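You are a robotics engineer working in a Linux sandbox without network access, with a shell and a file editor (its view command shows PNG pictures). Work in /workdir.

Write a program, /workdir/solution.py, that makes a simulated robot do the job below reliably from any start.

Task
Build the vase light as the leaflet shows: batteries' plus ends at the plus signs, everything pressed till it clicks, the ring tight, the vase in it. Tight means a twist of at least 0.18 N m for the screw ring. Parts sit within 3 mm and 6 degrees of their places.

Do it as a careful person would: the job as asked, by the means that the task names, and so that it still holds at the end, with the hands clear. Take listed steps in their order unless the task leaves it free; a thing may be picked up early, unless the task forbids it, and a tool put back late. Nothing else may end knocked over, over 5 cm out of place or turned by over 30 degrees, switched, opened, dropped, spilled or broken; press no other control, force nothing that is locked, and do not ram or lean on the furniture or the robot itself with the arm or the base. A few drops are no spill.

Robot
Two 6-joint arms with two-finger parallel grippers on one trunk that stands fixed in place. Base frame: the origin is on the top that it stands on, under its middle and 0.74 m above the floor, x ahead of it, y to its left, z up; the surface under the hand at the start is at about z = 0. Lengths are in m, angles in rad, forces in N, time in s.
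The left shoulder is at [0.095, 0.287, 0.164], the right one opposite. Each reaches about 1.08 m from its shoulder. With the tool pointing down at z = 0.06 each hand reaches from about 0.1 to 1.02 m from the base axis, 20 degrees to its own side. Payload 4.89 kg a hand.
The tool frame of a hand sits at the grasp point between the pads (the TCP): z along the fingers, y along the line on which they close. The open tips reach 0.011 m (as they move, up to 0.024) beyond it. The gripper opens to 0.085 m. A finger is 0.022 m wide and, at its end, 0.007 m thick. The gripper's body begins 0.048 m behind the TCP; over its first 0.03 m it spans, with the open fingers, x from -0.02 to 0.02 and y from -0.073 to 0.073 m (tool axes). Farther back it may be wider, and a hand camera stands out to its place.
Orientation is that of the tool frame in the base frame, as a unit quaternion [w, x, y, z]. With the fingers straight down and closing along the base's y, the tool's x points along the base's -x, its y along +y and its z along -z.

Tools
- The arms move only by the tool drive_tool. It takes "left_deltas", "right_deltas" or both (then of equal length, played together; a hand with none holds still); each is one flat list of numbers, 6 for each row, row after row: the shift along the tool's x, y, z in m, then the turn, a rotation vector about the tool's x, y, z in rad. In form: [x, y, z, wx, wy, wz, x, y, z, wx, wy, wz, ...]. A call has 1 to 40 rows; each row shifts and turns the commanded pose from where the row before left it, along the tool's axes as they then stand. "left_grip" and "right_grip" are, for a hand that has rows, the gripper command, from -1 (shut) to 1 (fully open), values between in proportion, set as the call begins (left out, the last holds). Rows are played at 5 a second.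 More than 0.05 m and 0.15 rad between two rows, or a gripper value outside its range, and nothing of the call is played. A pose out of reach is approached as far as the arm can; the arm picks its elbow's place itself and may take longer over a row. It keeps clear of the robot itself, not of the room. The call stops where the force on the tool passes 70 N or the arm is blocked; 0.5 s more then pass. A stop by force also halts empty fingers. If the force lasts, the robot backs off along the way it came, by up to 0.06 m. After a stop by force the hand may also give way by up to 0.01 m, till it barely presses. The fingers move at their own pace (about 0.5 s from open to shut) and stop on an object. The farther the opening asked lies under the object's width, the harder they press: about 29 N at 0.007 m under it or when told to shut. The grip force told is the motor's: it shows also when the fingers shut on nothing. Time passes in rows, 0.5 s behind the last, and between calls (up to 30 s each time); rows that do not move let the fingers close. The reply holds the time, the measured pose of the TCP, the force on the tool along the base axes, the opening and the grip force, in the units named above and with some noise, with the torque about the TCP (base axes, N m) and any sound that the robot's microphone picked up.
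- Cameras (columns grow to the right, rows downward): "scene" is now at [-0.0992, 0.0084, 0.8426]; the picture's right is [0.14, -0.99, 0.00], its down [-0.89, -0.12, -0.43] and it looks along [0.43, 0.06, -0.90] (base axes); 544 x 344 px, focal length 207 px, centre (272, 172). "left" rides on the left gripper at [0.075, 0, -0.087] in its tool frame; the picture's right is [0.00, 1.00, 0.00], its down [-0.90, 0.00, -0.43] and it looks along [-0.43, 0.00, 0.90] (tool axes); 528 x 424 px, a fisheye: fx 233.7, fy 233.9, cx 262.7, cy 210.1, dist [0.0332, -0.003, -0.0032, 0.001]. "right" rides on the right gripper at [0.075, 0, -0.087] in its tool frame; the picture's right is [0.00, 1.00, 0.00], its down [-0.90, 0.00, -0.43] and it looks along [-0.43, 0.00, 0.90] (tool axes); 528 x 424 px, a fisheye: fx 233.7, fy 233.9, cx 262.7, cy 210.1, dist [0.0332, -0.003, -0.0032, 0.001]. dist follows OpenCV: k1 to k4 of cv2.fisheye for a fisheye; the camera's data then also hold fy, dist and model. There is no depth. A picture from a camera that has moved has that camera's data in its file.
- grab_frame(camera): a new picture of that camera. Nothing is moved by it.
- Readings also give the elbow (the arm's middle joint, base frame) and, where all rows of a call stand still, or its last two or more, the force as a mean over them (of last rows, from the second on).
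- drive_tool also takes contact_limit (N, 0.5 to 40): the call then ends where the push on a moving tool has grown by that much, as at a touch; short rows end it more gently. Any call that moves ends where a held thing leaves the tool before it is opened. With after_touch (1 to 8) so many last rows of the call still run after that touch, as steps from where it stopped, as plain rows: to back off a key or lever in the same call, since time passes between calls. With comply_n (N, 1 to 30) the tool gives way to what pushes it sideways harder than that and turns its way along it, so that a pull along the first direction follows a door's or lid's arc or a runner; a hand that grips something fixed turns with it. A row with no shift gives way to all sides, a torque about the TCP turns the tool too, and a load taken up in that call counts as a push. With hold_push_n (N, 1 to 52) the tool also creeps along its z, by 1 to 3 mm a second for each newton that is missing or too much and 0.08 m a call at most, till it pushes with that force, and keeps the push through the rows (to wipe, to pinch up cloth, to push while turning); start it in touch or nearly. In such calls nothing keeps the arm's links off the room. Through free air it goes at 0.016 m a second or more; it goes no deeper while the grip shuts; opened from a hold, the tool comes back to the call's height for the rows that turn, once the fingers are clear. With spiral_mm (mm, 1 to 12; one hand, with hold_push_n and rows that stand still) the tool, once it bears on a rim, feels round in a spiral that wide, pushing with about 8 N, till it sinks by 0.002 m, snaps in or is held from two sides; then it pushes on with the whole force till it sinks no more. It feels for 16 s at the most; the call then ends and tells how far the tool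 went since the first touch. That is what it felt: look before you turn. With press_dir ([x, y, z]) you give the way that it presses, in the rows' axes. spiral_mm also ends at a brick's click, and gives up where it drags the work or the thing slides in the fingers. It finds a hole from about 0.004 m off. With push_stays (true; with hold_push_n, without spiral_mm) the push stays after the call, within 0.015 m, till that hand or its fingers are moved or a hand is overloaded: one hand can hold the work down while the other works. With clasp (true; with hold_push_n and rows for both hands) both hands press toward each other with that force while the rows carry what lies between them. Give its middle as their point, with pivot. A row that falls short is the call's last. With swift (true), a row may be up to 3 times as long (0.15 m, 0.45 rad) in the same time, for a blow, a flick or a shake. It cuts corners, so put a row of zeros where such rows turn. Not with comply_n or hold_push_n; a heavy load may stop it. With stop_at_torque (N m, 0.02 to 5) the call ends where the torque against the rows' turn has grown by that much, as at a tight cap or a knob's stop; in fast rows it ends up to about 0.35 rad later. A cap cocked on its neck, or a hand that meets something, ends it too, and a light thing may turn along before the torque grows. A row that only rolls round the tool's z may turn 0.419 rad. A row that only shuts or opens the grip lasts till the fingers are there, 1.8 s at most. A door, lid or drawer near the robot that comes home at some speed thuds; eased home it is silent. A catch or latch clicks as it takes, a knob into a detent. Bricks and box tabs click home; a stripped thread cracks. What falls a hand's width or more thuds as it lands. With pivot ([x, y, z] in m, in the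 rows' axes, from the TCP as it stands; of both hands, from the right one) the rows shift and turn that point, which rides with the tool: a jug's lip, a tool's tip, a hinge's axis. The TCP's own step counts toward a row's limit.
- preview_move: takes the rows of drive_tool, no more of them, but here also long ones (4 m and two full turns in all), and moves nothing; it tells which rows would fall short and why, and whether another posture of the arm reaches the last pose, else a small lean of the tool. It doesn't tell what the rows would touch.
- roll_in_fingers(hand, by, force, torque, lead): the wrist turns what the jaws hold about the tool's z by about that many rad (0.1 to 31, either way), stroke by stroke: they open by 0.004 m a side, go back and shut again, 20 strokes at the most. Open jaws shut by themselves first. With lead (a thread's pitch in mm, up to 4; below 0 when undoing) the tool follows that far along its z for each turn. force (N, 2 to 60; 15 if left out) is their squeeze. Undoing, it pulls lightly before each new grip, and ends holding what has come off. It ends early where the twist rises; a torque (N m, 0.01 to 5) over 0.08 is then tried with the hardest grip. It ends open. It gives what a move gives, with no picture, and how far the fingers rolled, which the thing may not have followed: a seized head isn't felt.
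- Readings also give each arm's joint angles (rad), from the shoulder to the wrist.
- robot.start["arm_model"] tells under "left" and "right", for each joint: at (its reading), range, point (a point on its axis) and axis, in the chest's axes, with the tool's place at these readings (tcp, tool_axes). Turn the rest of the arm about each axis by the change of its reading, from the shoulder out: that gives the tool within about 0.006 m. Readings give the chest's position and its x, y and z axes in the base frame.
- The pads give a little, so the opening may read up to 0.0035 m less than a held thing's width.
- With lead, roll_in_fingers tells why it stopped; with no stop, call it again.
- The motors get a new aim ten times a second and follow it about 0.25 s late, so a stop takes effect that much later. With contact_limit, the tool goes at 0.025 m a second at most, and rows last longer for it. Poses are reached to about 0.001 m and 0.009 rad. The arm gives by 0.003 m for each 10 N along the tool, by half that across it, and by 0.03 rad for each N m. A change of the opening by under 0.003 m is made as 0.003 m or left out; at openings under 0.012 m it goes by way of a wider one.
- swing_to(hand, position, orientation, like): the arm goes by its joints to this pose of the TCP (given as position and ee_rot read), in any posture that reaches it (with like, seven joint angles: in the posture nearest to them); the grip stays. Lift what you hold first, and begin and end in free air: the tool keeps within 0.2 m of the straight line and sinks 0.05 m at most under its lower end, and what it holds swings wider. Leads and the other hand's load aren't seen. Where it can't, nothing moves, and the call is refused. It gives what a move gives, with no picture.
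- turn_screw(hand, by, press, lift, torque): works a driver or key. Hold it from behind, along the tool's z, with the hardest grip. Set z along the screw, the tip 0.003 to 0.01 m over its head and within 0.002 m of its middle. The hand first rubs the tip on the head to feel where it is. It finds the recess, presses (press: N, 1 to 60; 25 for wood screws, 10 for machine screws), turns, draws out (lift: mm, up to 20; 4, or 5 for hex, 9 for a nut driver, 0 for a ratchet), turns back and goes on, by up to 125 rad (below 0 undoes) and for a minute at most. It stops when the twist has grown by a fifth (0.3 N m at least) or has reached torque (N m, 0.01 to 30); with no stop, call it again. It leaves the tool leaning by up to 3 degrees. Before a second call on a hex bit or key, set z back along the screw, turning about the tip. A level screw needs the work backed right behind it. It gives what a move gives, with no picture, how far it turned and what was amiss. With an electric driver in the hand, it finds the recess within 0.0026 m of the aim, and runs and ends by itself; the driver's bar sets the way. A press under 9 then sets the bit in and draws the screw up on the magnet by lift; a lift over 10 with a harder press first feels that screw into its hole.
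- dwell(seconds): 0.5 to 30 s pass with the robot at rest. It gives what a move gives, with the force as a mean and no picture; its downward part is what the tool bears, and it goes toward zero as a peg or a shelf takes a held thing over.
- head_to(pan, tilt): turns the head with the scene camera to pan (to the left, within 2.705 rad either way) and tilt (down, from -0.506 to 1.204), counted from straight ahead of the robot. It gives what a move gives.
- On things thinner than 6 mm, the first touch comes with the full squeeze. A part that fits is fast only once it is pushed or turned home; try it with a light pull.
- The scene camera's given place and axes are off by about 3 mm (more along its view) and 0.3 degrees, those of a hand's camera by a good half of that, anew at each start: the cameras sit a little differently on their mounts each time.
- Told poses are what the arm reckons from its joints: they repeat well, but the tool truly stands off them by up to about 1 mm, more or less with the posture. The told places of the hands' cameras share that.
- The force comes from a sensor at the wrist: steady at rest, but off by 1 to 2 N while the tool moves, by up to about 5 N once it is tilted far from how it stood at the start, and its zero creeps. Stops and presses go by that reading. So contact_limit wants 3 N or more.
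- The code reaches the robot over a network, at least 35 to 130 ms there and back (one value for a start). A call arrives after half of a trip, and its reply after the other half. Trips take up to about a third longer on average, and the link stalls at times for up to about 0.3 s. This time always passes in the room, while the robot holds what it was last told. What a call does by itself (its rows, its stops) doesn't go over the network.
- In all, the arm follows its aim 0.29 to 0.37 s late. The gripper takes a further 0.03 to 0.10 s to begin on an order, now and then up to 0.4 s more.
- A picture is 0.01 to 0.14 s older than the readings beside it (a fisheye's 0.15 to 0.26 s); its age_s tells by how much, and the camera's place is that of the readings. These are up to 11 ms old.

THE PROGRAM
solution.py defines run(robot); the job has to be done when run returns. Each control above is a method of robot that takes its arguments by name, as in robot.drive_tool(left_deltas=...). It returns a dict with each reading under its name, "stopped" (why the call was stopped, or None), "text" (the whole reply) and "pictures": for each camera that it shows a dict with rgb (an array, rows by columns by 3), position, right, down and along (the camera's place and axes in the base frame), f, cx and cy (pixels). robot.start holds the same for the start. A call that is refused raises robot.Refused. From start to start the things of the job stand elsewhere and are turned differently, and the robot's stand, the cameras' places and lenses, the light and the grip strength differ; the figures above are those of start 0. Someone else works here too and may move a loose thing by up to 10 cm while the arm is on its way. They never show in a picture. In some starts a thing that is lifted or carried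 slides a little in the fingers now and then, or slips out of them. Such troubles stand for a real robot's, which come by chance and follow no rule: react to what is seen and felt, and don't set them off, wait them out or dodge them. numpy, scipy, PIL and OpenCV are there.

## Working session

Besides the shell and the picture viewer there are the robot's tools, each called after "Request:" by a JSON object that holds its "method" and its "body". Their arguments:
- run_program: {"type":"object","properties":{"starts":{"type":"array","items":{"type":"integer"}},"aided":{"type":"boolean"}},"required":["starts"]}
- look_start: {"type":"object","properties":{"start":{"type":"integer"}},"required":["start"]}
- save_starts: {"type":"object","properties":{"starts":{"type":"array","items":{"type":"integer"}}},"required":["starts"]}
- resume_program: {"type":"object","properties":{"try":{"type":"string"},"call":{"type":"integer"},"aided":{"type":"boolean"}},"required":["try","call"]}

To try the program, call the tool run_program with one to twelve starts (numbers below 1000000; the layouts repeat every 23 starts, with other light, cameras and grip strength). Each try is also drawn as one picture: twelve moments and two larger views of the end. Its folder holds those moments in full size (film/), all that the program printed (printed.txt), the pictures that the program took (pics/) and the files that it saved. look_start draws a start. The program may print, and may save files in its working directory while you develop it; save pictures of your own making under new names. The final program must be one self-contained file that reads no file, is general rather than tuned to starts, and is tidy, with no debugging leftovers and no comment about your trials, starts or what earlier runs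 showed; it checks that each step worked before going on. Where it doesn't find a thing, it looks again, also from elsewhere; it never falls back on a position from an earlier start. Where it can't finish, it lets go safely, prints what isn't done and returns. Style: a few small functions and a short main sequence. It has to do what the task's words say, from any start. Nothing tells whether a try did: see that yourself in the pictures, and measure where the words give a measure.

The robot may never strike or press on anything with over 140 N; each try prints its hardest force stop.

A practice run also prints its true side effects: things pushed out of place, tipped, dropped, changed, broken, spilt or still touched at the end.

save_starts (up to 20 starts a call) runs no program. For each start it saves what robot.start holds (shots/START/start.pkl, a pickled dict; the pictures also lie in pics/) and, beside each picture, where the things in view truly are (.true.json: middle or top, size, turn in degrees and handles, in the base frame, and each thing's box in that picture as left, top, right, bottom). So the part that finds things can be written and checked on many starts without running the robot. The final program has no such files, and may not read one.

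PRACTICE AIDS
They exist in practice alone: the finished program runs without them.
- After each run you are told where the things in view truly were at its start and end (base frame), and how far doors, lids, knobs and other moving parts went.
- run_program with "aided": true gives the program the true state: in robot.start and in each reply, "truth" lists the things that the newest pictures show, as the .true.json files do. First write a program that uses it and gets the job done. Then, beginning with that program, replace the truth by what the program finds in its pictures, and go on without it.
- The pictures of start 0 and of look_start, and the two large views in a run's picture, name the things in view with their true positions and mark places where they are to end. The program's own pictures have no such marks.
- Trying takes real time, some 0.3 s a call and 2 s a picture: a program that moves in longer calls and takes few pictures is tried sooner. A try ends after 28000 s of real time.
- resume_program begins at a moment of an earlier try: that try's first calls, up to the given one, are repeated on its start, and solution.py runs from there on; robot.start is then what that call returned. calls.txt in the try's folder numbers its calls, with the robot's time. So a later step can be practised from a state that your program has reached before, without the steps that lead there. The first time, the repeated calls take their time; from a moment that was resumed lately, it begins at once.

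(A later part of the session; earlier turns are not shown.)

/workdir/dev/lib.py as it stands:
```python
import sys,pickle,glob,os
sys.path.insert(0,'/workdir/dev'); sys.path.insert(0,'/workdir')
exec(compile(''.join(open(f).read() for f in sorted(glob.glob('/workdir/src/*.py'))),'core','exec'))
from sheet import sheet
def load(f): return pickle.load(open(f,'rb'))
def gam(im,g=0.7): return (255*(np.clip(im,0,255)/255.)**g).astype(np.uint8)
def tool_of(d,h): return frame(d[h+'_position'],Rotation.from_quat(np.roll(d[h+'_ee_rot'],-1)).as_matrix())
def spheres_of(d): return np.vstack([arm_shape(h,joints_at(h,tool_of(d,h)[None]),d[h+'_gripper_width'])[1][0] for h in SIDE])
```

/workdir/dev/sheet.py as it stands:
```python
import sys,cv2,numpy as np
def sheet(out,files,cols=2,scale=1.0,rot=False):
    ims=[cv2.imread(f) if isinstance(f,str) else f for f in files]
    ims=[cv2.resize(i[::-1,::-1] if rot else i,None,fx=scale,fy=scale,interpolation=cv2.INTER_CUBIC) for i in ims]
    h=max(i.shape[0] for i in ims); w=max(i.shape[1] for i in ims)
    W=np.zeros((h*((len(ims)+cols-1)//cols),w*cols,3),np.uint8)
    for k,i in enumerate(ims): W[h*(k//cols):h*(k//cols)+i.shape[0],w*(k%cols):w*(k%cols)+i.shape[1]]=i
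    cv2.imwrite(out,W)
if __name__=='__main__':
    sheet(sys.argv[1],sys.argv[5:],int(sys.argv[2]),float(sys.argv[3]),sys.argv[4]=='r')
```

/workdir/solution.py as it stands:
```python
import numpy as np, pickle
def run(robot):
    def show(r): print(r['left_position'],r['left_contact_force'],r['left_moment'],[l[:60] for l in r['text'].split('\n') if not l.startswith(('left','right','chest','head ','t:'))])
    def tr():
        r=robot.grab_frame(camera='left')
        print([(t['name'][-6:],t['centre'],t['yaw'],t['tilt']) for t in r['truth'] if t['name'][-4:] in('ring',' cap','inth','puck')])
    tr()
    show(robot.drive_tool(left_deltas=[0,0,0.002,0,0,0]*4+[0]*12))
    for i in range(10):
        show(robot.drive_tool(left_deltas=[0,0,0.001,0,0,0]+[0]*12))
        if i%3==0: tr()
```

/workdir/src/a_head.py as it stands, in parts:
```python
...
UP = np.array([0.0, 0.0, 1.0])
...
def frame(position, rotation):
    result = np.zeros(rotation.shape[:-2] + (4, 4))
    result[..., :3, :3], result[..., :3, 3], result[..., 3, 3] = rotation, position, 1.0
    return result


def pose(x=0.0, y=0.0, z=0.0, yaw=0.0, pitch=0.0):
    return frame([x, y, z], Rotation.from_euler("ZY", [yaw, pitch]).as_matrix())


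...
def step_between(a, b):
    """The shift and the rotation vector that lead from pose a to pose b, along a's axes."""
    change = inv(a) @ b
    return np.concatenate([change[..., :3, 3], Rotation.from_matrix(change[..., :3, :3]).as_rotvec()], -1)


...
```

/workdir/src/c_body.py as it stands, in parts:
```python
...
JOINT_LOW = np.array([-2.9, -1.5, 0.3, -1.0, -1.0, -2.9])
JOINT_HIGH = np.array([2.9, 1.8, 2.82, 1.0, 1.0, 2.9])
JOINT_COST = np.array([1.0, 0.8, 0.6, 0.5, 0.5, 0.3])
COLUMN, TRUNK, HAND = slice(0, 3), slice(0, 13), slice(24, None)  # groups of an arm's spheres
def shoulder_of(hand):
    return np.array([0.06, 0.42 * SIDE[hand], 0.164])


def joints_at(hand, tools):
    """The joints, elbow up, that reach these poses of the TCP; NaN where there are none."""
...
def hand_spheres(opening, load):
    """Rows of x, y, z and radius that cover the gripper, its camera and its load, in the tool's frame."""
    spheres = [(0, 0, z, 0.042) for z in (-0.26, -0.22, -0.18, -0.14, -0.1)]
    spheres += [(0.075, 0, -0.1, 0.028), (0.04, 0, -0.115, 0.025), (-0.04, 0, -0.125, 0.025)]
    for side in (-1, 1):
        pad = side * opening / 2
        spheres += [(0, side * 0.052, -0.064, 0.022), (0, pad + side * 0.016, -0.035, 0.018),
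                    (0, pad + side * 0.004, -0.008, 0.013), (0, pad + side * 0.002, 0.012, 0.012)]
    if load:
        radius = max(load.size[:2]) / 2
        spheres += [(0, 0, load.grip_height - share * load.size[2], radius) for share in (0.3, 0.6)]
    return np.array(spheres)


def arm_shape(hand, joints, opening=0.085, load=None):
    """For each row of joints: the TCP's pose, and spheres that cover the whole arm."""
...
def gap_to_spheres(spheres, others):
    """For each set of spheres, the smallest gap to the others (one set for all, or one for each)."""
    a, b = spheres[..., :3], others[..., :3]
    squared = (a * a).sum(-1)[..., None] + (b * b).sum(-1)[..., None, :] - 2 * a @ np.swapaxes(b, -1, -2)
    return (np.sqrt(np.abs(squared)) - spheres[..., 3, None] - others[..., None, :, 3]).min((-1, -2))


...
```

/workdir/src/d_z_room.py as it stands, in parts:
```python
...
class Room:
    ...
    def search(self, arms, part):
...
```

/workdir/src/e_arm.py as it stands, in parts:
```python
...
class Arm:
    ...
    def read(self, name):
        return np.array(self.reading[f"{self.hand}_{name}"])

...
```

Request:
{"method": "resume_program", "body": {"try": "012_start3", "call": 137, "aided": true}}

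```text
start 3: the program ran to its end; ended at 248 s after 16 calls; force stops 0; side effects: vl ring is still touched; picture: runs/014_start3/film.png
truly, at the start (base frame, m): walnut plinth middle [0.5, 0.378, 0.021], turned 144.0 degrees; diffuser cap middle [0.405, 0.142, 0.008], turned 142.0 degrees; orange bud vase middle [0.213, 0.16, 0.058], turned 147.0 degrees; battery middle [0.581, 0.548, 0.015], turned -116.0 degrees; battery middle [0.562, 0.508, 0.015], turned -116.0 degrees; battery cover middle [0.32, 0.469, 0.01], turned 126.0 degrees; lamp puck middle [0.313, 0.256, 0.012], turned 126.0 degrees; screw ring middle [0.116, 0.076, 0.016], turned 75.0 degrees; dimmer knob middle [0.404, 0.559, 0.009], turned -18.0 degrees; leaflet middle [0.484, -0.04, 0.133], turned -146.0 degrees; cell holder middle [0.572, 0.529, 0.006], turned -116.0 degrees
truly, at the end (base frame, m): walnut plinth middle [0.5, 0.377, 0.021], turned 143.0 degrees; diffuser cap middle [0.442, 0.405, 0.05], turned -172.0 degrees; orange bud vase middle [0.213, 0.16, 0.058], turned 147.0 degrees; battery cover middle [0.534, 0.336, 0.037], turned 143.0 degrees; screw ring middle [0.443, 0.404, 0.056], turned -22.0 degrees; dimmer knob middle [0.404, 0.559, 0.009], turned -18.0 degrees; cell holder middle [0.572, 0.529, 0.006], turned -116.0 degrees; leaflet middle [0.484, -0.04, 0.133], turned -146.0 degrees; corner post middle [-0.057, -0.106, 0.054], turned -135.0 degrees; corner post middle [-0.092, -0.141, 0.054], turned -135.0 degrees
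[('plinth', [0.5, 0.377, 0.021], 143.0, 0), ('er cap', [0.442, 0.405, 0.05], -172.0, 0), ('p puck', [0.443, 0.404, 0.041], 159.0, 0), ('w ring', [0.443, 0.404, 0.067], -22.0, 0)]
[0.4436, 0.4046, 0.0779] [0.3, 0.2, -0.4] [-0.03, 0.05, 0.03] []
[0.4435, 0.4048, 0.0771] [0.3, -0.4, -0.4] [0.05, 0.05, 0.03] []
[('plinth', [0.5, 0.377, 0.021], 143.0, 0), ('er cap', [0.442, 0.405, 0.05], -172.0, 0), ('p puck', [0.443, 0.404, 0.041], 159.0, 0), ('w ring', [0.443, 0.404, 0.059], -22.0, 0)]
[0.4435, 0.4045, 0.0755] [0.6, -0.2, -0.3] [0.03, 0.08, 0.02] []
[0.4429, 0.4048, 0.0745] [-1.4, 0.2, -1.9] [0.06, 0.01, 0.01] []
[0.4429, 0.4048, 0.0745] [-0.3, -0.8, 0.9] [0.11, 0.03, 0.01] []
[('plinth', [0.5, 0.377, 0.021], 143.0, 0), ('er cap', [0.442, 0.405, 0.05], -172.0, 0), ('p puck', [0.443, 0.404, 0.041], 159.0, 0), ('w ring', [0.443, 0.404, 0.056], -22.0, 0)]
[0.4429, 0.4048, 0.0745] [-0.7, -0.9, 3.7] [0.08, 0.06, 0.02] []
[0.443, 0.4048, 0.0744] [-1.7, -1.0, 6.4] [0.04, 0.04, 0.02] []
[0.443, 0.4048, 0.0744] [-2.6, -1.3, 9.5] [0.06, 0.06, 0.02] []
[('plinth', [0.5, 0.377, 0.021], 143.0, 0), ('er cap', [0.442, 0.405, 0.05], -172.0, 0), ('p puck', [0.443, 0.404, 0.041], 159.0, 0), ('w ring', [0.443, 0.404, 0.056], -22.0, 0)]
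[0.443, 0.4048, 0.0744] [-3.3, -1.2, 12.1] [0.0, 0.09, 0.02] []
[0.443, 0.4048, 0.0744] [-4.0, -1.7, 14.8] [0.04, 0.11, 0.02] []
[0.443, 0.4048, 0.0744] [-5.1, -1.6, 17.9] [0.0, 0.11, 0.01] []
[('plinth', [0.5, 0.377, 0.021], 143.0, 0), ('er cap', [0.442, 0.405, 0.05], -172.0, 0), ('p puck', [0.443, 0.404, 0.041], 159.0, 0), ('w ring', [0.443, 0.404, 0.056], -22.0, 0)]
```

```bash
cd /workdir; cat src/a_head.py src/b_kit.py src/c_body.py > solution.py; cat >> solution.py <<'EOF'
import re,pickle
def run(robot):
    out=[]
    for hand in ('left','right'):
        s=robot.start
        T0=frame(s[hand+'_position'],Rotation.from_quat(np.roll(s[hand+'_ee_rot'],-1)).as_matrix())
        j0=joints_at(hand,T0[None])[0]
        for heading in ([0.4,-0.6,1.3] if hand=='left' else [0.9,-0.2]):
          for roll in (-2.8,-1.6,0,1.6):
            for z in (0.02,0.05,0.1,0.18):
                j1=np.array([heading,0.2,1.9,0,0,roll])
                T1=arm_shape(hand,j1[None])[0][0]
                mid=arm_shape(hand,np.linspace(j0,j1,5)[1:])[0]
                ahead=np.array([np.cos(heading),np.sin(heading),0])
                r1=(T1[:3,3]-shoulder_of(hand))@ahead
                rs=np.linspace(0.30,0.10,34)
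                Ts=[pose(*(ahead*(r-r1)+UP*(z-T1[2,3])))@T1 for r in rs]
                P=np.array([T0,*mid,*Ts])
                try: t=robot.preview_move(**{hand+'_deltas':step_between(P[:-1],P[1:]).ravel().tolist()})['text']
                except robot.Refused as e: t=str(e)
                m=re.search(r'\(row (\d+): ([^;]*); short by ([\d.]+) m',t)
                n=int(m[1]) if m else None
                out.append(dict(hand=hand,P=P,n=n,why=m and m[2],short=m and float(m[3]),text=t))
                if n and n>5: print(hand,heading,roll,z,'r',round(rs[n-5]+float(m[3]),3),joints_at(hand,P[n][None])[0,1:3].round(2),m[2][-18:])
                else: print(hand,heading,roll,z,t[:100])
    pickle.dump(out,open('prev.pkl','wb'))
EOF
```

```text
(no output)
```

Request:
{"method": "run_program", "body": {"starts": [0]}}

```text
start 0: the program ran to its end; ended at 4 s after 80 calls; force stops 0; side effects: none; picture: runs/015_start0/film.png
truly, at the start (base frame, m): walnut plinth middle [0.187, 0.051, 0.021], turned 93.0 degrees; diffuser cap middle [0.28, -0.123, 0.008], turned -128.0 degrees; orange bud vase middle [0.368, -0.207, 0.058], turned -107.0 degrees; battery middle [0.446, 0.343, 0.015], turned -104.0 degrees; battery middle [0.436, 0.301, 0.015], turned -104.0 degrees; battery cover middle [0.319, 0.299, 0.01], turned 30.0 degrees; lamp puck middle [0.416, -0.083, 0.012], turned 98.0 degrees; screw ring middle [0.186, -0.12, 0.016], turned -94.0 degrees; dimmer knob middle [0.123, 0.259, 0.009], turned -167.0 degrees; leaflet middle [0.608, -0.11, 0.133], turned -94.0 degrees; cell holder middle [0.441, 0.323, 0.006], turned -104.0 degrees
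truly, at the end (base frame, m): walnut plinth middle [0.187, 0.051, 0.021], turned 93.0 degrees; diffuser cap middle [0.28, -0.123, 0.008], turned -128.0 degrees; orange bud vase middle [0.368, -0.207, 0.058], turned -107.0 degrees; battery middle [0.446, 0.343, 0.015], turned -104.0 degrees; battery middle [0.436, 0.301, 0.015], turned -104.0 degrees; battery cover middle [0.319, 0.299, 0.01], turned 30.0 degrees; lamp puck middle [0.416, -0.083, 0.012], turned 98.0 degrees; screw ring middle [0.186, -0.12, 0.016], turned -94.0 degrees; dimmer knob middle [0.123, 0.259, 0.009], turned -167.0 degrees; leaflet middle [0.608, -0.11, 0.133], turned -94.0 degrees; cell holder middle [0.441, 0.323, 0.006], turned -104.0 degrees
.62  2.78] t the robot's body
left 1.3 -1.6 0.1 r 0.164 [-0.84  2.68] t the robot's body
left 1.3 -1.6 0.18 r 0.145 [-0.96  2.49] t the robot's body
left 1.3 0 0.02 r 0.217 [-0.33  2.79] t the robot's body
left 1.3 0 0.05 r 0.187 [-0.62  2.78] t the robot's body
left 1.3 0 0.1 r 0.175 [-0.81  2.68] t the robot's body
left 1.3 0 0.18 r 0.141 [-0.99  2.5 ] t the robot's body
left 1.3 1.6 0.02 r 0.217 [-0.33  2.79] t the robot's body
left 1.3 1.6 0.05 r 0.187 [-0.62  2.78] t the robot's body
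left 1.3 1.6 0.1 r 0.164 [-0.84  2.68] t the robot's body
left 1.3 1.6 0.18 r 0.146 [-0.96  2.49] t the robot's body
right 0.9 -2.8 0.02 r 0.218 [-0.31  2.78] t the robot's body
right 0.9 -2.8 0.05 r 0.187 [-0.62  2.78] t the robot's body
right 0.9 -2.8 0.1 r 0.144 [-0.97  2.7 ] t the robot's body
right 0.9 -2.8 0.18 r 0.11 [-1.11  2.5 ] t the robot's body
right 0.9 -1.6 0.02 r 0.219 [-0.31  2.78] t the robot's body
right 0.9 -1.6 0.05 r 0.188 [-0.59  2.77] t the robot's body
right 0.9 -1.6 0.1 r 0.165 [-0.84  2.68] t the robot's body
right 0.9 -1.6 0.18 r 0.147 [-0.96  2.49] t the robot's body
right 0.9 0 0.02 r 0.219 [-0.31  2.78] t the robot's body
right 0.9 0 0.05 r 0.187 [-0.62  2.78] t the robot's body
right 0.9 0 0.1 r 0.176 [-0.78  2.67] t the robot's body
right 0.9 0 0.18 every row is in reach
right 0.9 1.6 0.02 r 0.218 [-0.31  2.78] t the robot's body
right 0.9 1.6 0.05 r 0.187 [-0.62  2.78] t the robot's body
right 0.9 1.6 0.1 r 0.165 [-0.84  2.68] t the robot's body
right 0.9 1.6 0.18 r 0.146 [-0.96  2.49] t the robot's body
right -0.2 -2.8 0.02 r 0.217 [-0.33  2.79] t the robot's body
right -0.2 -2.8 0.05 r 0.186 [-0.62  2.78] t the robot's body
right -0.2 -2.8 0.1 r 0.143 [-0.97  2.7 ] t the robot's body
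right -0.2 -2.8 0.18 r 0.109 [-1.11  2.5 ] t the robot's body
right -0.2 -1.6 0.02 r 0.218 [-0.31  2.78] t the robot's body
right -0.2 -1.6 0.05 r 0.187 [-0.62  2.78] t the robot's body
right -0.2 -1.6 0.1 r 0.164 [-0.84  2.68] t the robot's body
right -0.2 -1.6 0.18 r 0.146 [-0.96  2.49] t the robot's body
right -0.2 0 0.02 r 0.218 [-0.31  2.78] t the robot's body
right -0.2 0 0.05 r 0.187 [-0.62  2.78] t the robot's body
right -0.2 0 0.1 r 0.175 [-0.81  2.68] t the robot's body
right -0.2 0 0.18 every row is in reach
right -0.2 1.6 0.02 r 0.218 [-0.31  2.78] t the robot's body
right -0.2 1.6 0.05 r 0.187 [-0.62  2.78] t the robot's body
right -0.2 1.6 0.1 r 0.164 [-0.84  2.68] t the robot's body
right -0.2 1.6 0.18 r 0.145 [-0.96  2.49] t the robot's body
```

```bash
cd /workdir; cat dev/fake.py dev/layouts.py dev/fit1.py dev/show.py dev/geo.py; nproc; free -g | head -2
```

```text
from lib import *
import lib,time,io,contextlib
from layouts import layout
exec(open('/workdir/dev/aided.py').read(),lib.__dict__)
class Fake:
    class Refused(Exception): pass
    def __init__(s,k):
        s.start=load(f'shots/{k}/start.pkl'); s.truth=[dict(t) for t in layout(k%23)]; s.T={h:tool_of(s.start,h) for h in SIDE}; s.w={h:.085 for h in SIDE}; s.t=0; s.held={}; s.n=0; s.pics=0; s.log=[]
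        if not any(t['name']=='dimmer knob' for t in s.truth): s.truth.append(dict(name='dimmer knob',centre=[.2,.25,.009],yaw=0,foot_top_z=[0,.017]))
    def reply(s,stopped=None,text=''):
        r=dict(stopped=stopped,text=text,t=s.t)
        for h in SIDE:
            r[h+'_position']=s.T[h][:3,3]; r[h+'_ee_rot']=np.roll(Rotation.from_matrix(s.T[h][:3,:3]).as_quat(),1); r[h+'_gripper_width']=s.w[h]; r[h+'_moment']=[0,0,.4]; r[h+'_contact_force']=[0,0,0]
        return r
    def grab_frame(s,camera): s.pics+=1; return dict(pictures={camera:s.start['pictures']['scene']})
    def drive_tool(s,**kw):
        h='left' if 'left_deltas' in kw else 'right'; rows=np.reshape(kw[h+'_deltas'],(-1,6)); assert len(rows)<=40; s.n+=1; s.t+=len(rows)*.2+.6
        assert norm(rows[:,:3],axis=1).max()<=.05 and (norm(rows[:,3:],axis=1).max()<=.15 or (abs(rows[:,3:5]).max()<1e-6 and abs(rows[:,5]).max()<.419)),rows
        if h+'_grip' in kw:
            w=(kw[h+'_grip']+1)*.0425; s.w[h]=w
            if w==0:
                t=min([t for t in s.truth if t['name'].split()[-1] in [p.kind for p in STEPS+[PLINTH]]],key=lambda t:norm(lib.true_pose(t)[:2,3]+(lib.true_pose(t)[:2,:2]@COLLAR if 'plinth' in t['name'] else 0)-s.T[h][:2,3])+(.002 if t['foot_top_z'][0]>.02 and 'ring' not in t['name'] or 'plinth' in t['name'] else 0))
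                p=[p for p in STEPS+[PLINTH] if p.kind==t['name'].split()[-1]][0]; s.w[h]=p.grip_width or .044; s.held[h]=(t,inv(s.T[h])@lib.true_pose(t),p)
                if s.T[h][2,2]>-.99 and p==COVER and abs(s.held[h][1][1,0])>.7: s.w[h]=.03
                if not s.log or s.log[-1]!=h[0]+':'+p.kind[:3]: s.log.append(h[0]+':'+p.kind[:3]+('' if s.T[h][2,2]<-.99 else '/%.1f'%np.arccos(-s.T[h][2,2])))
            else: s.held.pop(h,None)
        stop=None; text='snap'
        for r in rows:
            N=stepped(s.T[h],r)
            if 'contact_limit' in kw and h in s.held:
                t,rel,p=s.held[h]; P=N@rel; pl=[lib.true_pose(t) for t in s.truth if 'plinth' in t['name']][0]
                if P[2,3]<(p.seat[2] if p.seat and apart(P,pl)<.09 else 0)-.0005: stop='force'; text+=" on the row's line"; break
            if 'stop_at_torque' in kw:
                s.ring=getattr(s,'ring',0)+r[5]
                if s.ring>12.55: stop='torque'; break
            s.T[h]=N
        if h in s.held:
            t,rel,p=s.held[h]; P=s.T[h]@rel; t['centre']=[*P[:2,3],P[2,3]+.007]; t['foot_top_z']=[P[2,3],0]; t['yaw']=np.degrees(np.arctan2(P[1,0],P[0,0]))-(90 if p.kind=='battery' else 0)
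        return s.reply(stop,text)
lib.Room.is_bare=lambda self,spot,part,margin:(lambda r,l: -.85+r<l[0]<-r and l[1]<-r and gap_to_blocks(np.array([[[*spot[:2,3],.01,r]]]),self.blocks())[0]>0 and min(norm(spot[:2,3]-shoulder_of(h)[:2]) for h in SIDE)>.08+r)(np.hypot(*part.size[:2])/2+margin,(inv(self.table)@spot)[:2,3])
for k in (map(int,sys.argv[1:]) if len(sys.argv)>1 else range(23)):
    f=Fake(k); t=time.time(); out=io.StringIO()
    with contextlib.redirect_stdout(out): lib.run(f)
    print(k,'cpu %.0f'%(time.time()-t),'t %.0f'%f.t,'calls',f.n,'pics',f.pics,*f.log,[l for l in out.getvalue().split('\n') if ':' in l],flush=True)
import sys; sys.path.insert(0,'.'); sys.path.insert(0,'dev')
from tab import truth
import numpy as np, pickle, os
def layout(s):
    out=[]
    for k in (s,s+23,s+46):
        if os.path.exists(f'shots/{k}'):
            for t in truth(k):
                if not any(o['name']==t['name'] and np.linalg.norm(np.subtract(o['centre'],t['centre']))<0.005 for o in out): out.append(t)
    return out
if __name__=='__main__':
  for s in range(23):
    T=layout(s); row=[]
    for t in sorted(T,key=lambda t:t['name']):
        n=t['name'].split()[-1]
        if n in('battery','cover','cap','knob','puck','vase','ring','plinth'):
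            c=np.array(t['centre'][:2]); row.append(f"{n[:4]} {np.linalg.norm(c-[.06,.42]):.2f}/{np.linalg.norm(c-[.06,-.42]):.2f}")
    print(s,len(row),' '.join(row))
  from geo import *; from sheet import sheet
  ims=[]
  for s in range(23):
    d=pickle.load(open(f'shots/{s}/start.pkl','rb')); im=ortho(d['pictures']['scene'],[0.3,0.1],-np.pi/2,0,2.0,1.5,0.005).copy()
    f=lambda p:(int((1.0-(p[1]-0.1))/0.005),int((0.75-(p[0]-0.3))/0.005))
    for b in([.06,.42],[.06,-.42],[0,0]): cv2.circle(im,f(b),14,(255,0,0),1)
    for t in layout(s):
        c=t['centre'];a=np.radians(t['yaw']);u=np.array([np.cos(a),np.sin(a)])*t['size'][0]/2;v=np.array([-np.sin(a),np.cos(a)])*t['size'][1]/2
        cv2.polylines(im,[np.array([f(c[:2]+i*u+j*v) for i,j in[(1,1),(1,-1),(-1,-1),(-1,1)]])],True,(0,255,0))
    cv2.putText(im,str(s),(5,25),0,1,(255,255,0),2); ims.append(im[:,:,::-1])
  sheet('pics/a.png',ims,4)
import sys; sys.path.insert(0,'dev')
from geo import *; from sheet import sheet
from base0 import *
from scipy.optimize import least_squares
from scipy.ndimage import map_coordinates
D=[load(f'runs/005_start0/pl{k}.pkl') for k in range(10)]+[load(f'runs/004_start0/{n}.pkl') for n in ['plinth','plinthA','plinthB','ring']]
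def corrected(pic,m):
    A=np.stack([pic['right'],pic['down'],pic['along']],1); U,_,V=np.linalg.svd(A); A=U@V
    q=dict(pic); q['position']=pic['position']+A@m[:3]; A=A@Rot.from_rotvec(m[3:]).as_matrix()
    q['right'],q['down'],q['along']=A.T; return q
names=['x','y','yaw','top','hu','hv','u0','u1','v0','v1','cu','cv','cz','ro','ri']
x0=np.array([.1866,.0515,np.radians(93),.030,.1,.055,-.089,-.011,-.013,.040,.062,.012,.042,.0225,.016]+[0]*6)
def model(x):
    g=dict(zip(names,x)); P=[];N=[];K=[]
    def line(a,b,n,k,z,m=14):
        for t in np.linspace(0,1,m): P.append([a[0]+t*(b[0]-a[0]),a[1]+t*(b[1]-a[1]),z]);N.append([n[0],n[1],0]);K.append(k)
    for s in(-1,1):
        line((-.088,s*g['hv']),(.088,s*g['hv']),(0,s),0,g['top'],24); line((s*g['hu'],-.043),(s*g['hu'],.043),(s,0),0,g['top'])
    line((-.085,g['v0']),(-.015,g['v0']),(0,1),1,g['top']);line((-.085,g['v1']),(-.015,g['v1']),(0,-1),1,g['top'])
    line((g['u0'],-.01),(g['u0'],.037),(1,0),1,g['top']);line((g['u1'],-.01),(g['u1'],.037),(-1,0),1,g['top'])
    for a in np.linspace(0,2*np.pi,36,endpoint=False):
        c,s=np.cos(a),np.sin(a)
        P.append([g['cu']+g['ro']*c,g['cv']+g['ro']*s,g['cz']]);N.append([c,s,0]);K.append(2)
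        P.append([g['cu']+g['ri']*c,g['cv']+g['ri']*s,g['cz']]);N.append([-c,-s,0]);K.append(3)
    R=Rot.from_euler('z',g['yaw']).as_matrix()
    return np.array(P)@R.T+[g['x'],g['y'],0],np.array(N)@R.T,np.array(K)
x=x0.copy()
for it,rng in enumerate([6,4,3,2.5,2.5]):
    obs=[]
    P,N,K=model(x)
    for d in D:
        pic=corrected(d['pic'],x[-6:]); im=np.log(cv2.GaussianBlur(pic['rgb'].astype(np.float32),(0,0),0.7)+12)
        im=cv2.GaussianBlur(pic['rgb'].astype(np.float32),(0,0),0.7)
        q=project(pic,P); T=np.cross(N,[0,0,1]); t=project(pic,P+1e-4*T)-q; n=np.stack([t[:,1],-t[:,0]],1); n/=np.linalg.norm(n,axis=1)[:,None]
        v=pic['position']-P; v/=np.linalg.norm(v,axis=1)[:,None]
        ok=((v*N).sum(1)<np.where(K==1,1,0.0))&(np.hypot(q[:,0]-263,q[:,1]-210)<250)&(q[:,1]>8)&((q[:,1]<238)|((abs(q[:,0]-263)<76)&(q[:,1]<340)))
        s=np.arange(-rng,rng+.01,.25); S=q[:,None]+s[None,:,None]*n[:,None]
        prof=np.stack([map_coordinates(im[...,c],[S[...,1],S[...,0]],order=3) for c in range(3)],-1)
        G=np.linalg.norm(np.gradient(prof,axis=1),axis=2); j=G.argmax(1); ok&=(j>0)&(j<len(s)-1)&(G.max(1)>1.5)
        j=np.clip(j,1,len(s)-2); i=np.arange(len(j)); a,b,c=G[i,j-1],G[i,j],G[i,j+1]; off=s[j]+.25*.5*(a-c)/(a-2*b+c-1e-9)
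        obs.append((ok,q+off[:,None]*n,n))
    def res(x):
        P,N,K=model(x)
        return np.concatenate([((project(corrected(d['pic'],x[-6:]),P)-e)*n).sum(1)[ok] for d,(ok,e,n) in zip(D,obs)]+[x[-6:-3]/.002*.5,x[-3:]/.003*.5])
    r=least_squares(res,x,loss='cauchy',f_scale=0.4,x_scale=0.001); x=r.x
    print(it,len(r.fun),np.median(abs(r.fun)),{k:round(v*1000,2) for k,v in zip(names,x)},np.round(x[-6:]*1000,2))
pickle.dump(x,open('dev/fit1.pkl','wb'))
ims=[]
P,N,K=model(x)
for d,(ok,e,n) in zip(D,obs):
    pic=corrected(d['pic'],x[-6:]); print(np.median(abs(((project(pic,P)-e)*n).sum(1)[ok])).round(2),end=' ')
import sys,pickle,cv2,numpy as np
sys.path.insert(0,'/workdir/dev'); from sheet import sheet
# show.py out cols scale crop(x0,y0,x1,y1|-) files...
ims=[]
for f in sys.argv[5:]:
    d=pickle.load(open(f,'rb')); im=(255*(d['pic']['rgb']/255.)**.75).astype(np.uint8)[:,:,::-1]
    if sys.argv[4]!='-': a=list(map(int,sys.argv[4].split(','))); im=im[a[1]:a[3],a[0]:a[2]]
    im=cv2.resize(im,None,fx=float(sys.argv[3]),fy=float(sys.argv[3]),interpolation=cv2.INTER_CUBIC)
    cv2.putText(im,f.split('start')[-1][:-4]+' '+str(d.get('part')),(3,14),0,.45,(0,255,255)); ims.append(im)
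sheet(sys.argv[1],ims,int(sys.argv[2]))
import numpy as np, cv2, pickle
def project(pic,P):
    P=np.asarray(P,float)-pic['position']
    x,y,z=P@pic['right'],P@pic['down'],P@pic['along']
    if 'dist' in pic:
        r=np.hypot(x,y)+1e-12; th=np.arctan2(r,z); k=pic['dist']; t2=th*th
        d=th*(1+t2*(k[0]+t2*(k[1]+t2*(k[2]+t2*k[3]))))/r
        return np.stack([pic['cx']+pic['f']*x*d,pic['cy']+pic['fy']*y*d],-1)
    return np.stack([pic['cx']+pic['f']*x/z,pic['cy']+pic['f']*y/z],-1)
def ortho(pic,c,yaw,z,w,h,res):
    u,v=np.meshgrid((np.arange(int(w/res))+.5)*res-w/2,h/2-(np.arange(int(h/res))+.5)*res)
    cs,sn=np.cos(yaw),np.sin(yaw)
    P=np.stack([c[0]+cs*u-sn*v,c[1]+sn*u+cs*v,np.full_like(u,z)],-1)
    q=project(pic,P).astype(np.float32)
    return cv2.remap(pic['rgb'],q[...,0],q[...,1],cv2.INTER_CUBIC)
def grid(im,w,h,res,step=0.01):
    im=im.copy()
    for i in range(-30,31):
        x=int(round((i*step+w/2)/res-.5)); y=int(round((h/2-i*step)/res-.5))
        for j in range(-30,31):
            yy=int(round((h/2-j*step)/res-.5))
            cv2.circle(im,(x,yy),1,(0,255,255) if i and j else (0,255,0),-1)
        cv2.putText(im,str(int(round(i*step*1000))),(x-10,12),0,0.4,(255,255,255)); cv2.putText(im,str(int(round(i*step*1000))),(0,y+4),0,0.4,(255,255,255))
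    return im
def gam(im,g=0.65): return (255*(im/255.)**g).astype(np.uint8)
def load(f): return pickle.load(open(f,'rb'))
2
               total        used        free      shared  buff/cache   available
Mem:               3           0           3           0           0           3
```

```bash
cd /workdir; cp -r src /tmp/src_old; cat > src/b_kit.py <<'EOF'
# ---------------------------------------------------------------------------- the kit

@dataclass(frozen=True)
class Part:
    name: str
    size: tuple             # length, width, height
    corner: float           # radius of the outline's corners
    grip_at: tuple          # where the TCP stands to hold it
    handle: tuple           # length and width of what the fingers close on
    seat: tuple = ()        # x, y, z and yaw of its place, in the plinth's frame
    clicks: bool = False

    @property
    def kind(self):
        return self.name.split()[-1]

    @property
    def is_round(self):
        return self.size[0] == self.size[1]

    def width_in(self, grip):
        return norm(grip[:2, 1] * self.handle)

    def opening_for(self, grip):
        return self.width_in(grip) + 0.018

    def on(self, plinth):
        return plinth @ pose(*self.seat)


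COLLAR, SHAFT, BAY = (0.062, 0.012), (0.012, -0.036), (-0.052, 0.012)
PLINTH = Part("plinth", (0.2, 0.11, 0.03), 0.008, (*COLLAR, 0.054), (0.044, 0.044))
# A battery's x points to its plus end.
BATTERY = Part("first battery", (0.05, 0.014, 0.014), 0, (0, 0, 0.028), (0.05, 0.014), (-0.068, 0.012, 0.012, np.pi / 2), True)
SECOND_BATTERY = replace(BATTERY, name="second battery", seat=(-0.036, 0.012, 0.012, np.pi / 2))
COVER = Part("battery cover", (0.086, 0.061, 0.019), 0.004, (0, 0, 0.032), (0.03, 0.014), (*BAY, 0.027), True)
PUCK = Part("lamp puck", (0.032, 0.032, 0.023), 0.016, (0, 0, 0.037), (0.032, 0.032), (*COLLAR, 0.03), True)
CAP = Part("diffuser cap", (0.041, 0.041, 0.015), 0.0205, (0, 0, 0.026), (0.041, 0.041), (*COLLAR, 0.042))
RING = Part("screw ring", (0.056, 0.056, 0.032), 0.028, (0, 0, 0.028), (0.055, 0.055), (*COLLAR, 0.04))
KNOB = Part("dimmer knob", (0.022, 0.022, 0.017), 0.011, (0, 0, 0.027), (0.021, 0.021), (*SHAFT, 0.03), True)
VASE = Part("vase", (0.056, 0.056, 0.115), 0.028, (0, 0, 0.11), (0.034, 0.034), (*COLLAR, 0.06))
STEPS = [BATTERY, SECOND_BATTERY, COVER, PUCK, CAP, RING, KNOB, VASE]
THREAD_PITCH, THREAD_LENGTH = 0.002, 0.004


EOF
sed -i 's/JOINT_HIGH = np.array(\[2.9, 1.8, 2.82,/JOINT_HIGH = np.array([2.9, 1.8, 2.73,/; s/load.grip_height - share/load.grip_at[2] - share/' src/c_body.py
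cat > /tmp/t.py <<'EOF'
exec(open('dev/lib.py').read())
for d in load('runs/015_start0/prev.pkl'):
    if d['n'] and d['n']>5:
        j=joints_at(d['hand'],d['P'][[d['n']-1,d['n']]]); S=arm_shape(d['hand'],j)[1]
        g=gap_to_spheres(S[:,HAND],S[:,TRUNK])-0.025
        if j[0,2]<2.73 and g[0]>0: print(d['hand'],j[0].round(2),g.round(3))
EOF
python3 /tmp/t.py; grep -h "vase\b" runs/012_start8/printed.txt | tail -8 | cut -c1-200;  grep -h "cover.*pressed" runs/01[02]*/printed.txt; grep -h "take<fetch<_run_code n1" runs/012_start8/printed.txt | cut -c1-150
```

```text
left [ 0.4  -0.94  2.7   0.    0.   -2.8 ] [0.012 0.006]
left [ 0.4  -0.81  2.68  0.    0.   -1.6 ] [0.01  0.005]
left [ 0.4  -0.94  2.49  0.    0.   -1.6 ] [ 0.004 -0.001]
left [ 0.4  -0.81  2.68  0.    0.    1.6 ] [0.01  0.004]
left [ 0.4  -0.94  2.49  0.    0.    1.6 ] [ 0.003 -0.002]
left [-0.6  -0.94  2.7   0.    0.   -2.8 ] [0.012 0.006]
left [-0.6  -0.81  2.68  0.    0.   -1.6 ] [0.01  0.005]
left [-0.6  -0.94  2.49  0.    0.   -1.6 ] [ 0.004 -0.001]
left [-0.6  -0.81  2.68  0.    0.    1.6 ] [0.01  0.004]
left [-0.6  -0.94  2.49  0.    0.    1.6 ] [ 0.003 -0.002]
left [ 1.3  -0.94  2.7   0.    0.   -2.8 ] [0.012 0.006]
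left [ 1.3  -0.96  2.49  0.    0.   -2.8 ] [0.031 0.025]
left [ 1.3  -0.81  2.68  0.    0.   -1.6 ] [0.01  0.005]
left [ 1.3  -0.94  2.49  0.    0.   -1.6 ] [ 0.004 -0.001]
left [ 1.3  -0.96  2.49  0.    0.    0.  ] [0.023 0.02 ]
left [ 1.3  -0.81  2.68  0.    0.    1.6 ] [0.01  0.004]
left [ 1.3  -0.94  2.49  0.    0.    1.6 ] [ 0.003 -0.002]
right [ 0.9  -0.94  2.7   0.    0.   -2.8 ] [0.012 0.007]
right [ 0.9  -1.08  2.5   0.    0.   -2.8 ] [ 0.002 -0.004]
right [ 0.9  -0.81  2.68  0.    0.   -1.6 ] [0.01  0.004]
right [ 0.9  -0.94  2.49  0.    0.   -1.6 ] [ 0.003 -0.002]
right [ 0.9  -0.81  2.68  0.    0.    1.6 ] [0.01  0.005]
right [ 0.9  -0.94  2.49  0.    0.    1.6 ] [ 0.004 -0.001]
right [-0.2  -0.94  2.7   0.    0.   -2.8 ] [0.012 0.007]
right [-0.2  -1.08  2.5   0.    0.   -2.8 ] [ 0.002 -0.004]
right [-0.2  -0.81  2.68  0.    0.   -1.6 ] [0.01  0.004]
right [-0.2  -0.94  2.49  0.    0.   -1.6 ] [ 0.003 -0.002]
right [-0.2  -0.81  2.68  0.    0.    1.6 ] [0.01  0.005]
right [-0.2  -0.94  2.49  0.    0.    1.6 ] [ 0.004 -0.001]
#194 pic right vase ['take', 'fetch', '_run_code']
#196 pic right vase ['take', 'fetch', '_run_code']
      in hand orange bud vase [-0.1  0.1 51.3] tilt 0 size [0.056, 0.056, 0.115] [0.209, 0.325]
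      in hand orange bud vase [ 0.1  0.7 51. ] tilt 0 size [0.056, 0.056, 0.115] [0.105, 0.22]
vase touch [-0.4 -0.  -0.1]
      moved orange bud vase ([0.174, 0.013, 0.163], -85.0, 0) -> ([0.175, 0.013, 0.118], -85.0, 0)
battery cover pressed [0.1 0.4 0.3] True
battery cover pressed [-0.2 -0.9 -0.1] True
#22 t36 l take<fetch<_run_code n1 [0.3363, 0.2559, 0.0361] F [-0.1, -0.4, 1.1] w 0.014 22.2
#45 t74 l take<fetch<_run_code n1 [0.3342, 0.212, 0.0358] F [0.0, -0.3, 0.2] w 0.014 21.6
#68 t109 l take<fetch<_run_code n1 [0.2206, 0.172, 0.0325] F [-0.2, -0.3, 0.8] w 0.014 22.6
#91 t140 l take<fetch<_run_code n1 [0.1263, -0.2322, 0.038] F [-1.1, -0.2, 0.6] w 0.032 21.9
#114 t173 l take<fetch<_run_code n1 [0.2975, -0.2453, 0.0262] F [-0.2, 0.2, -0.2] w 0.0408 21.5
#135 t201 l take<fetch<_run_code n1 [0.0504, -0.1725, 0.0284] F [0.1, 0.0, 0.3] w 0.056 21.6
#179 t286 r take<fetch<_run_code n1 [0.2651, 0.3402, 0.0267] F [0.2, -0.2, 0.1] w 0.022 22.2
#201 t319 r take<fetch<_run_code n1 [0.3, -0.4026, 0.1093] F [-0.6, 0.0, 2.8] w 0.0352 22.1
```

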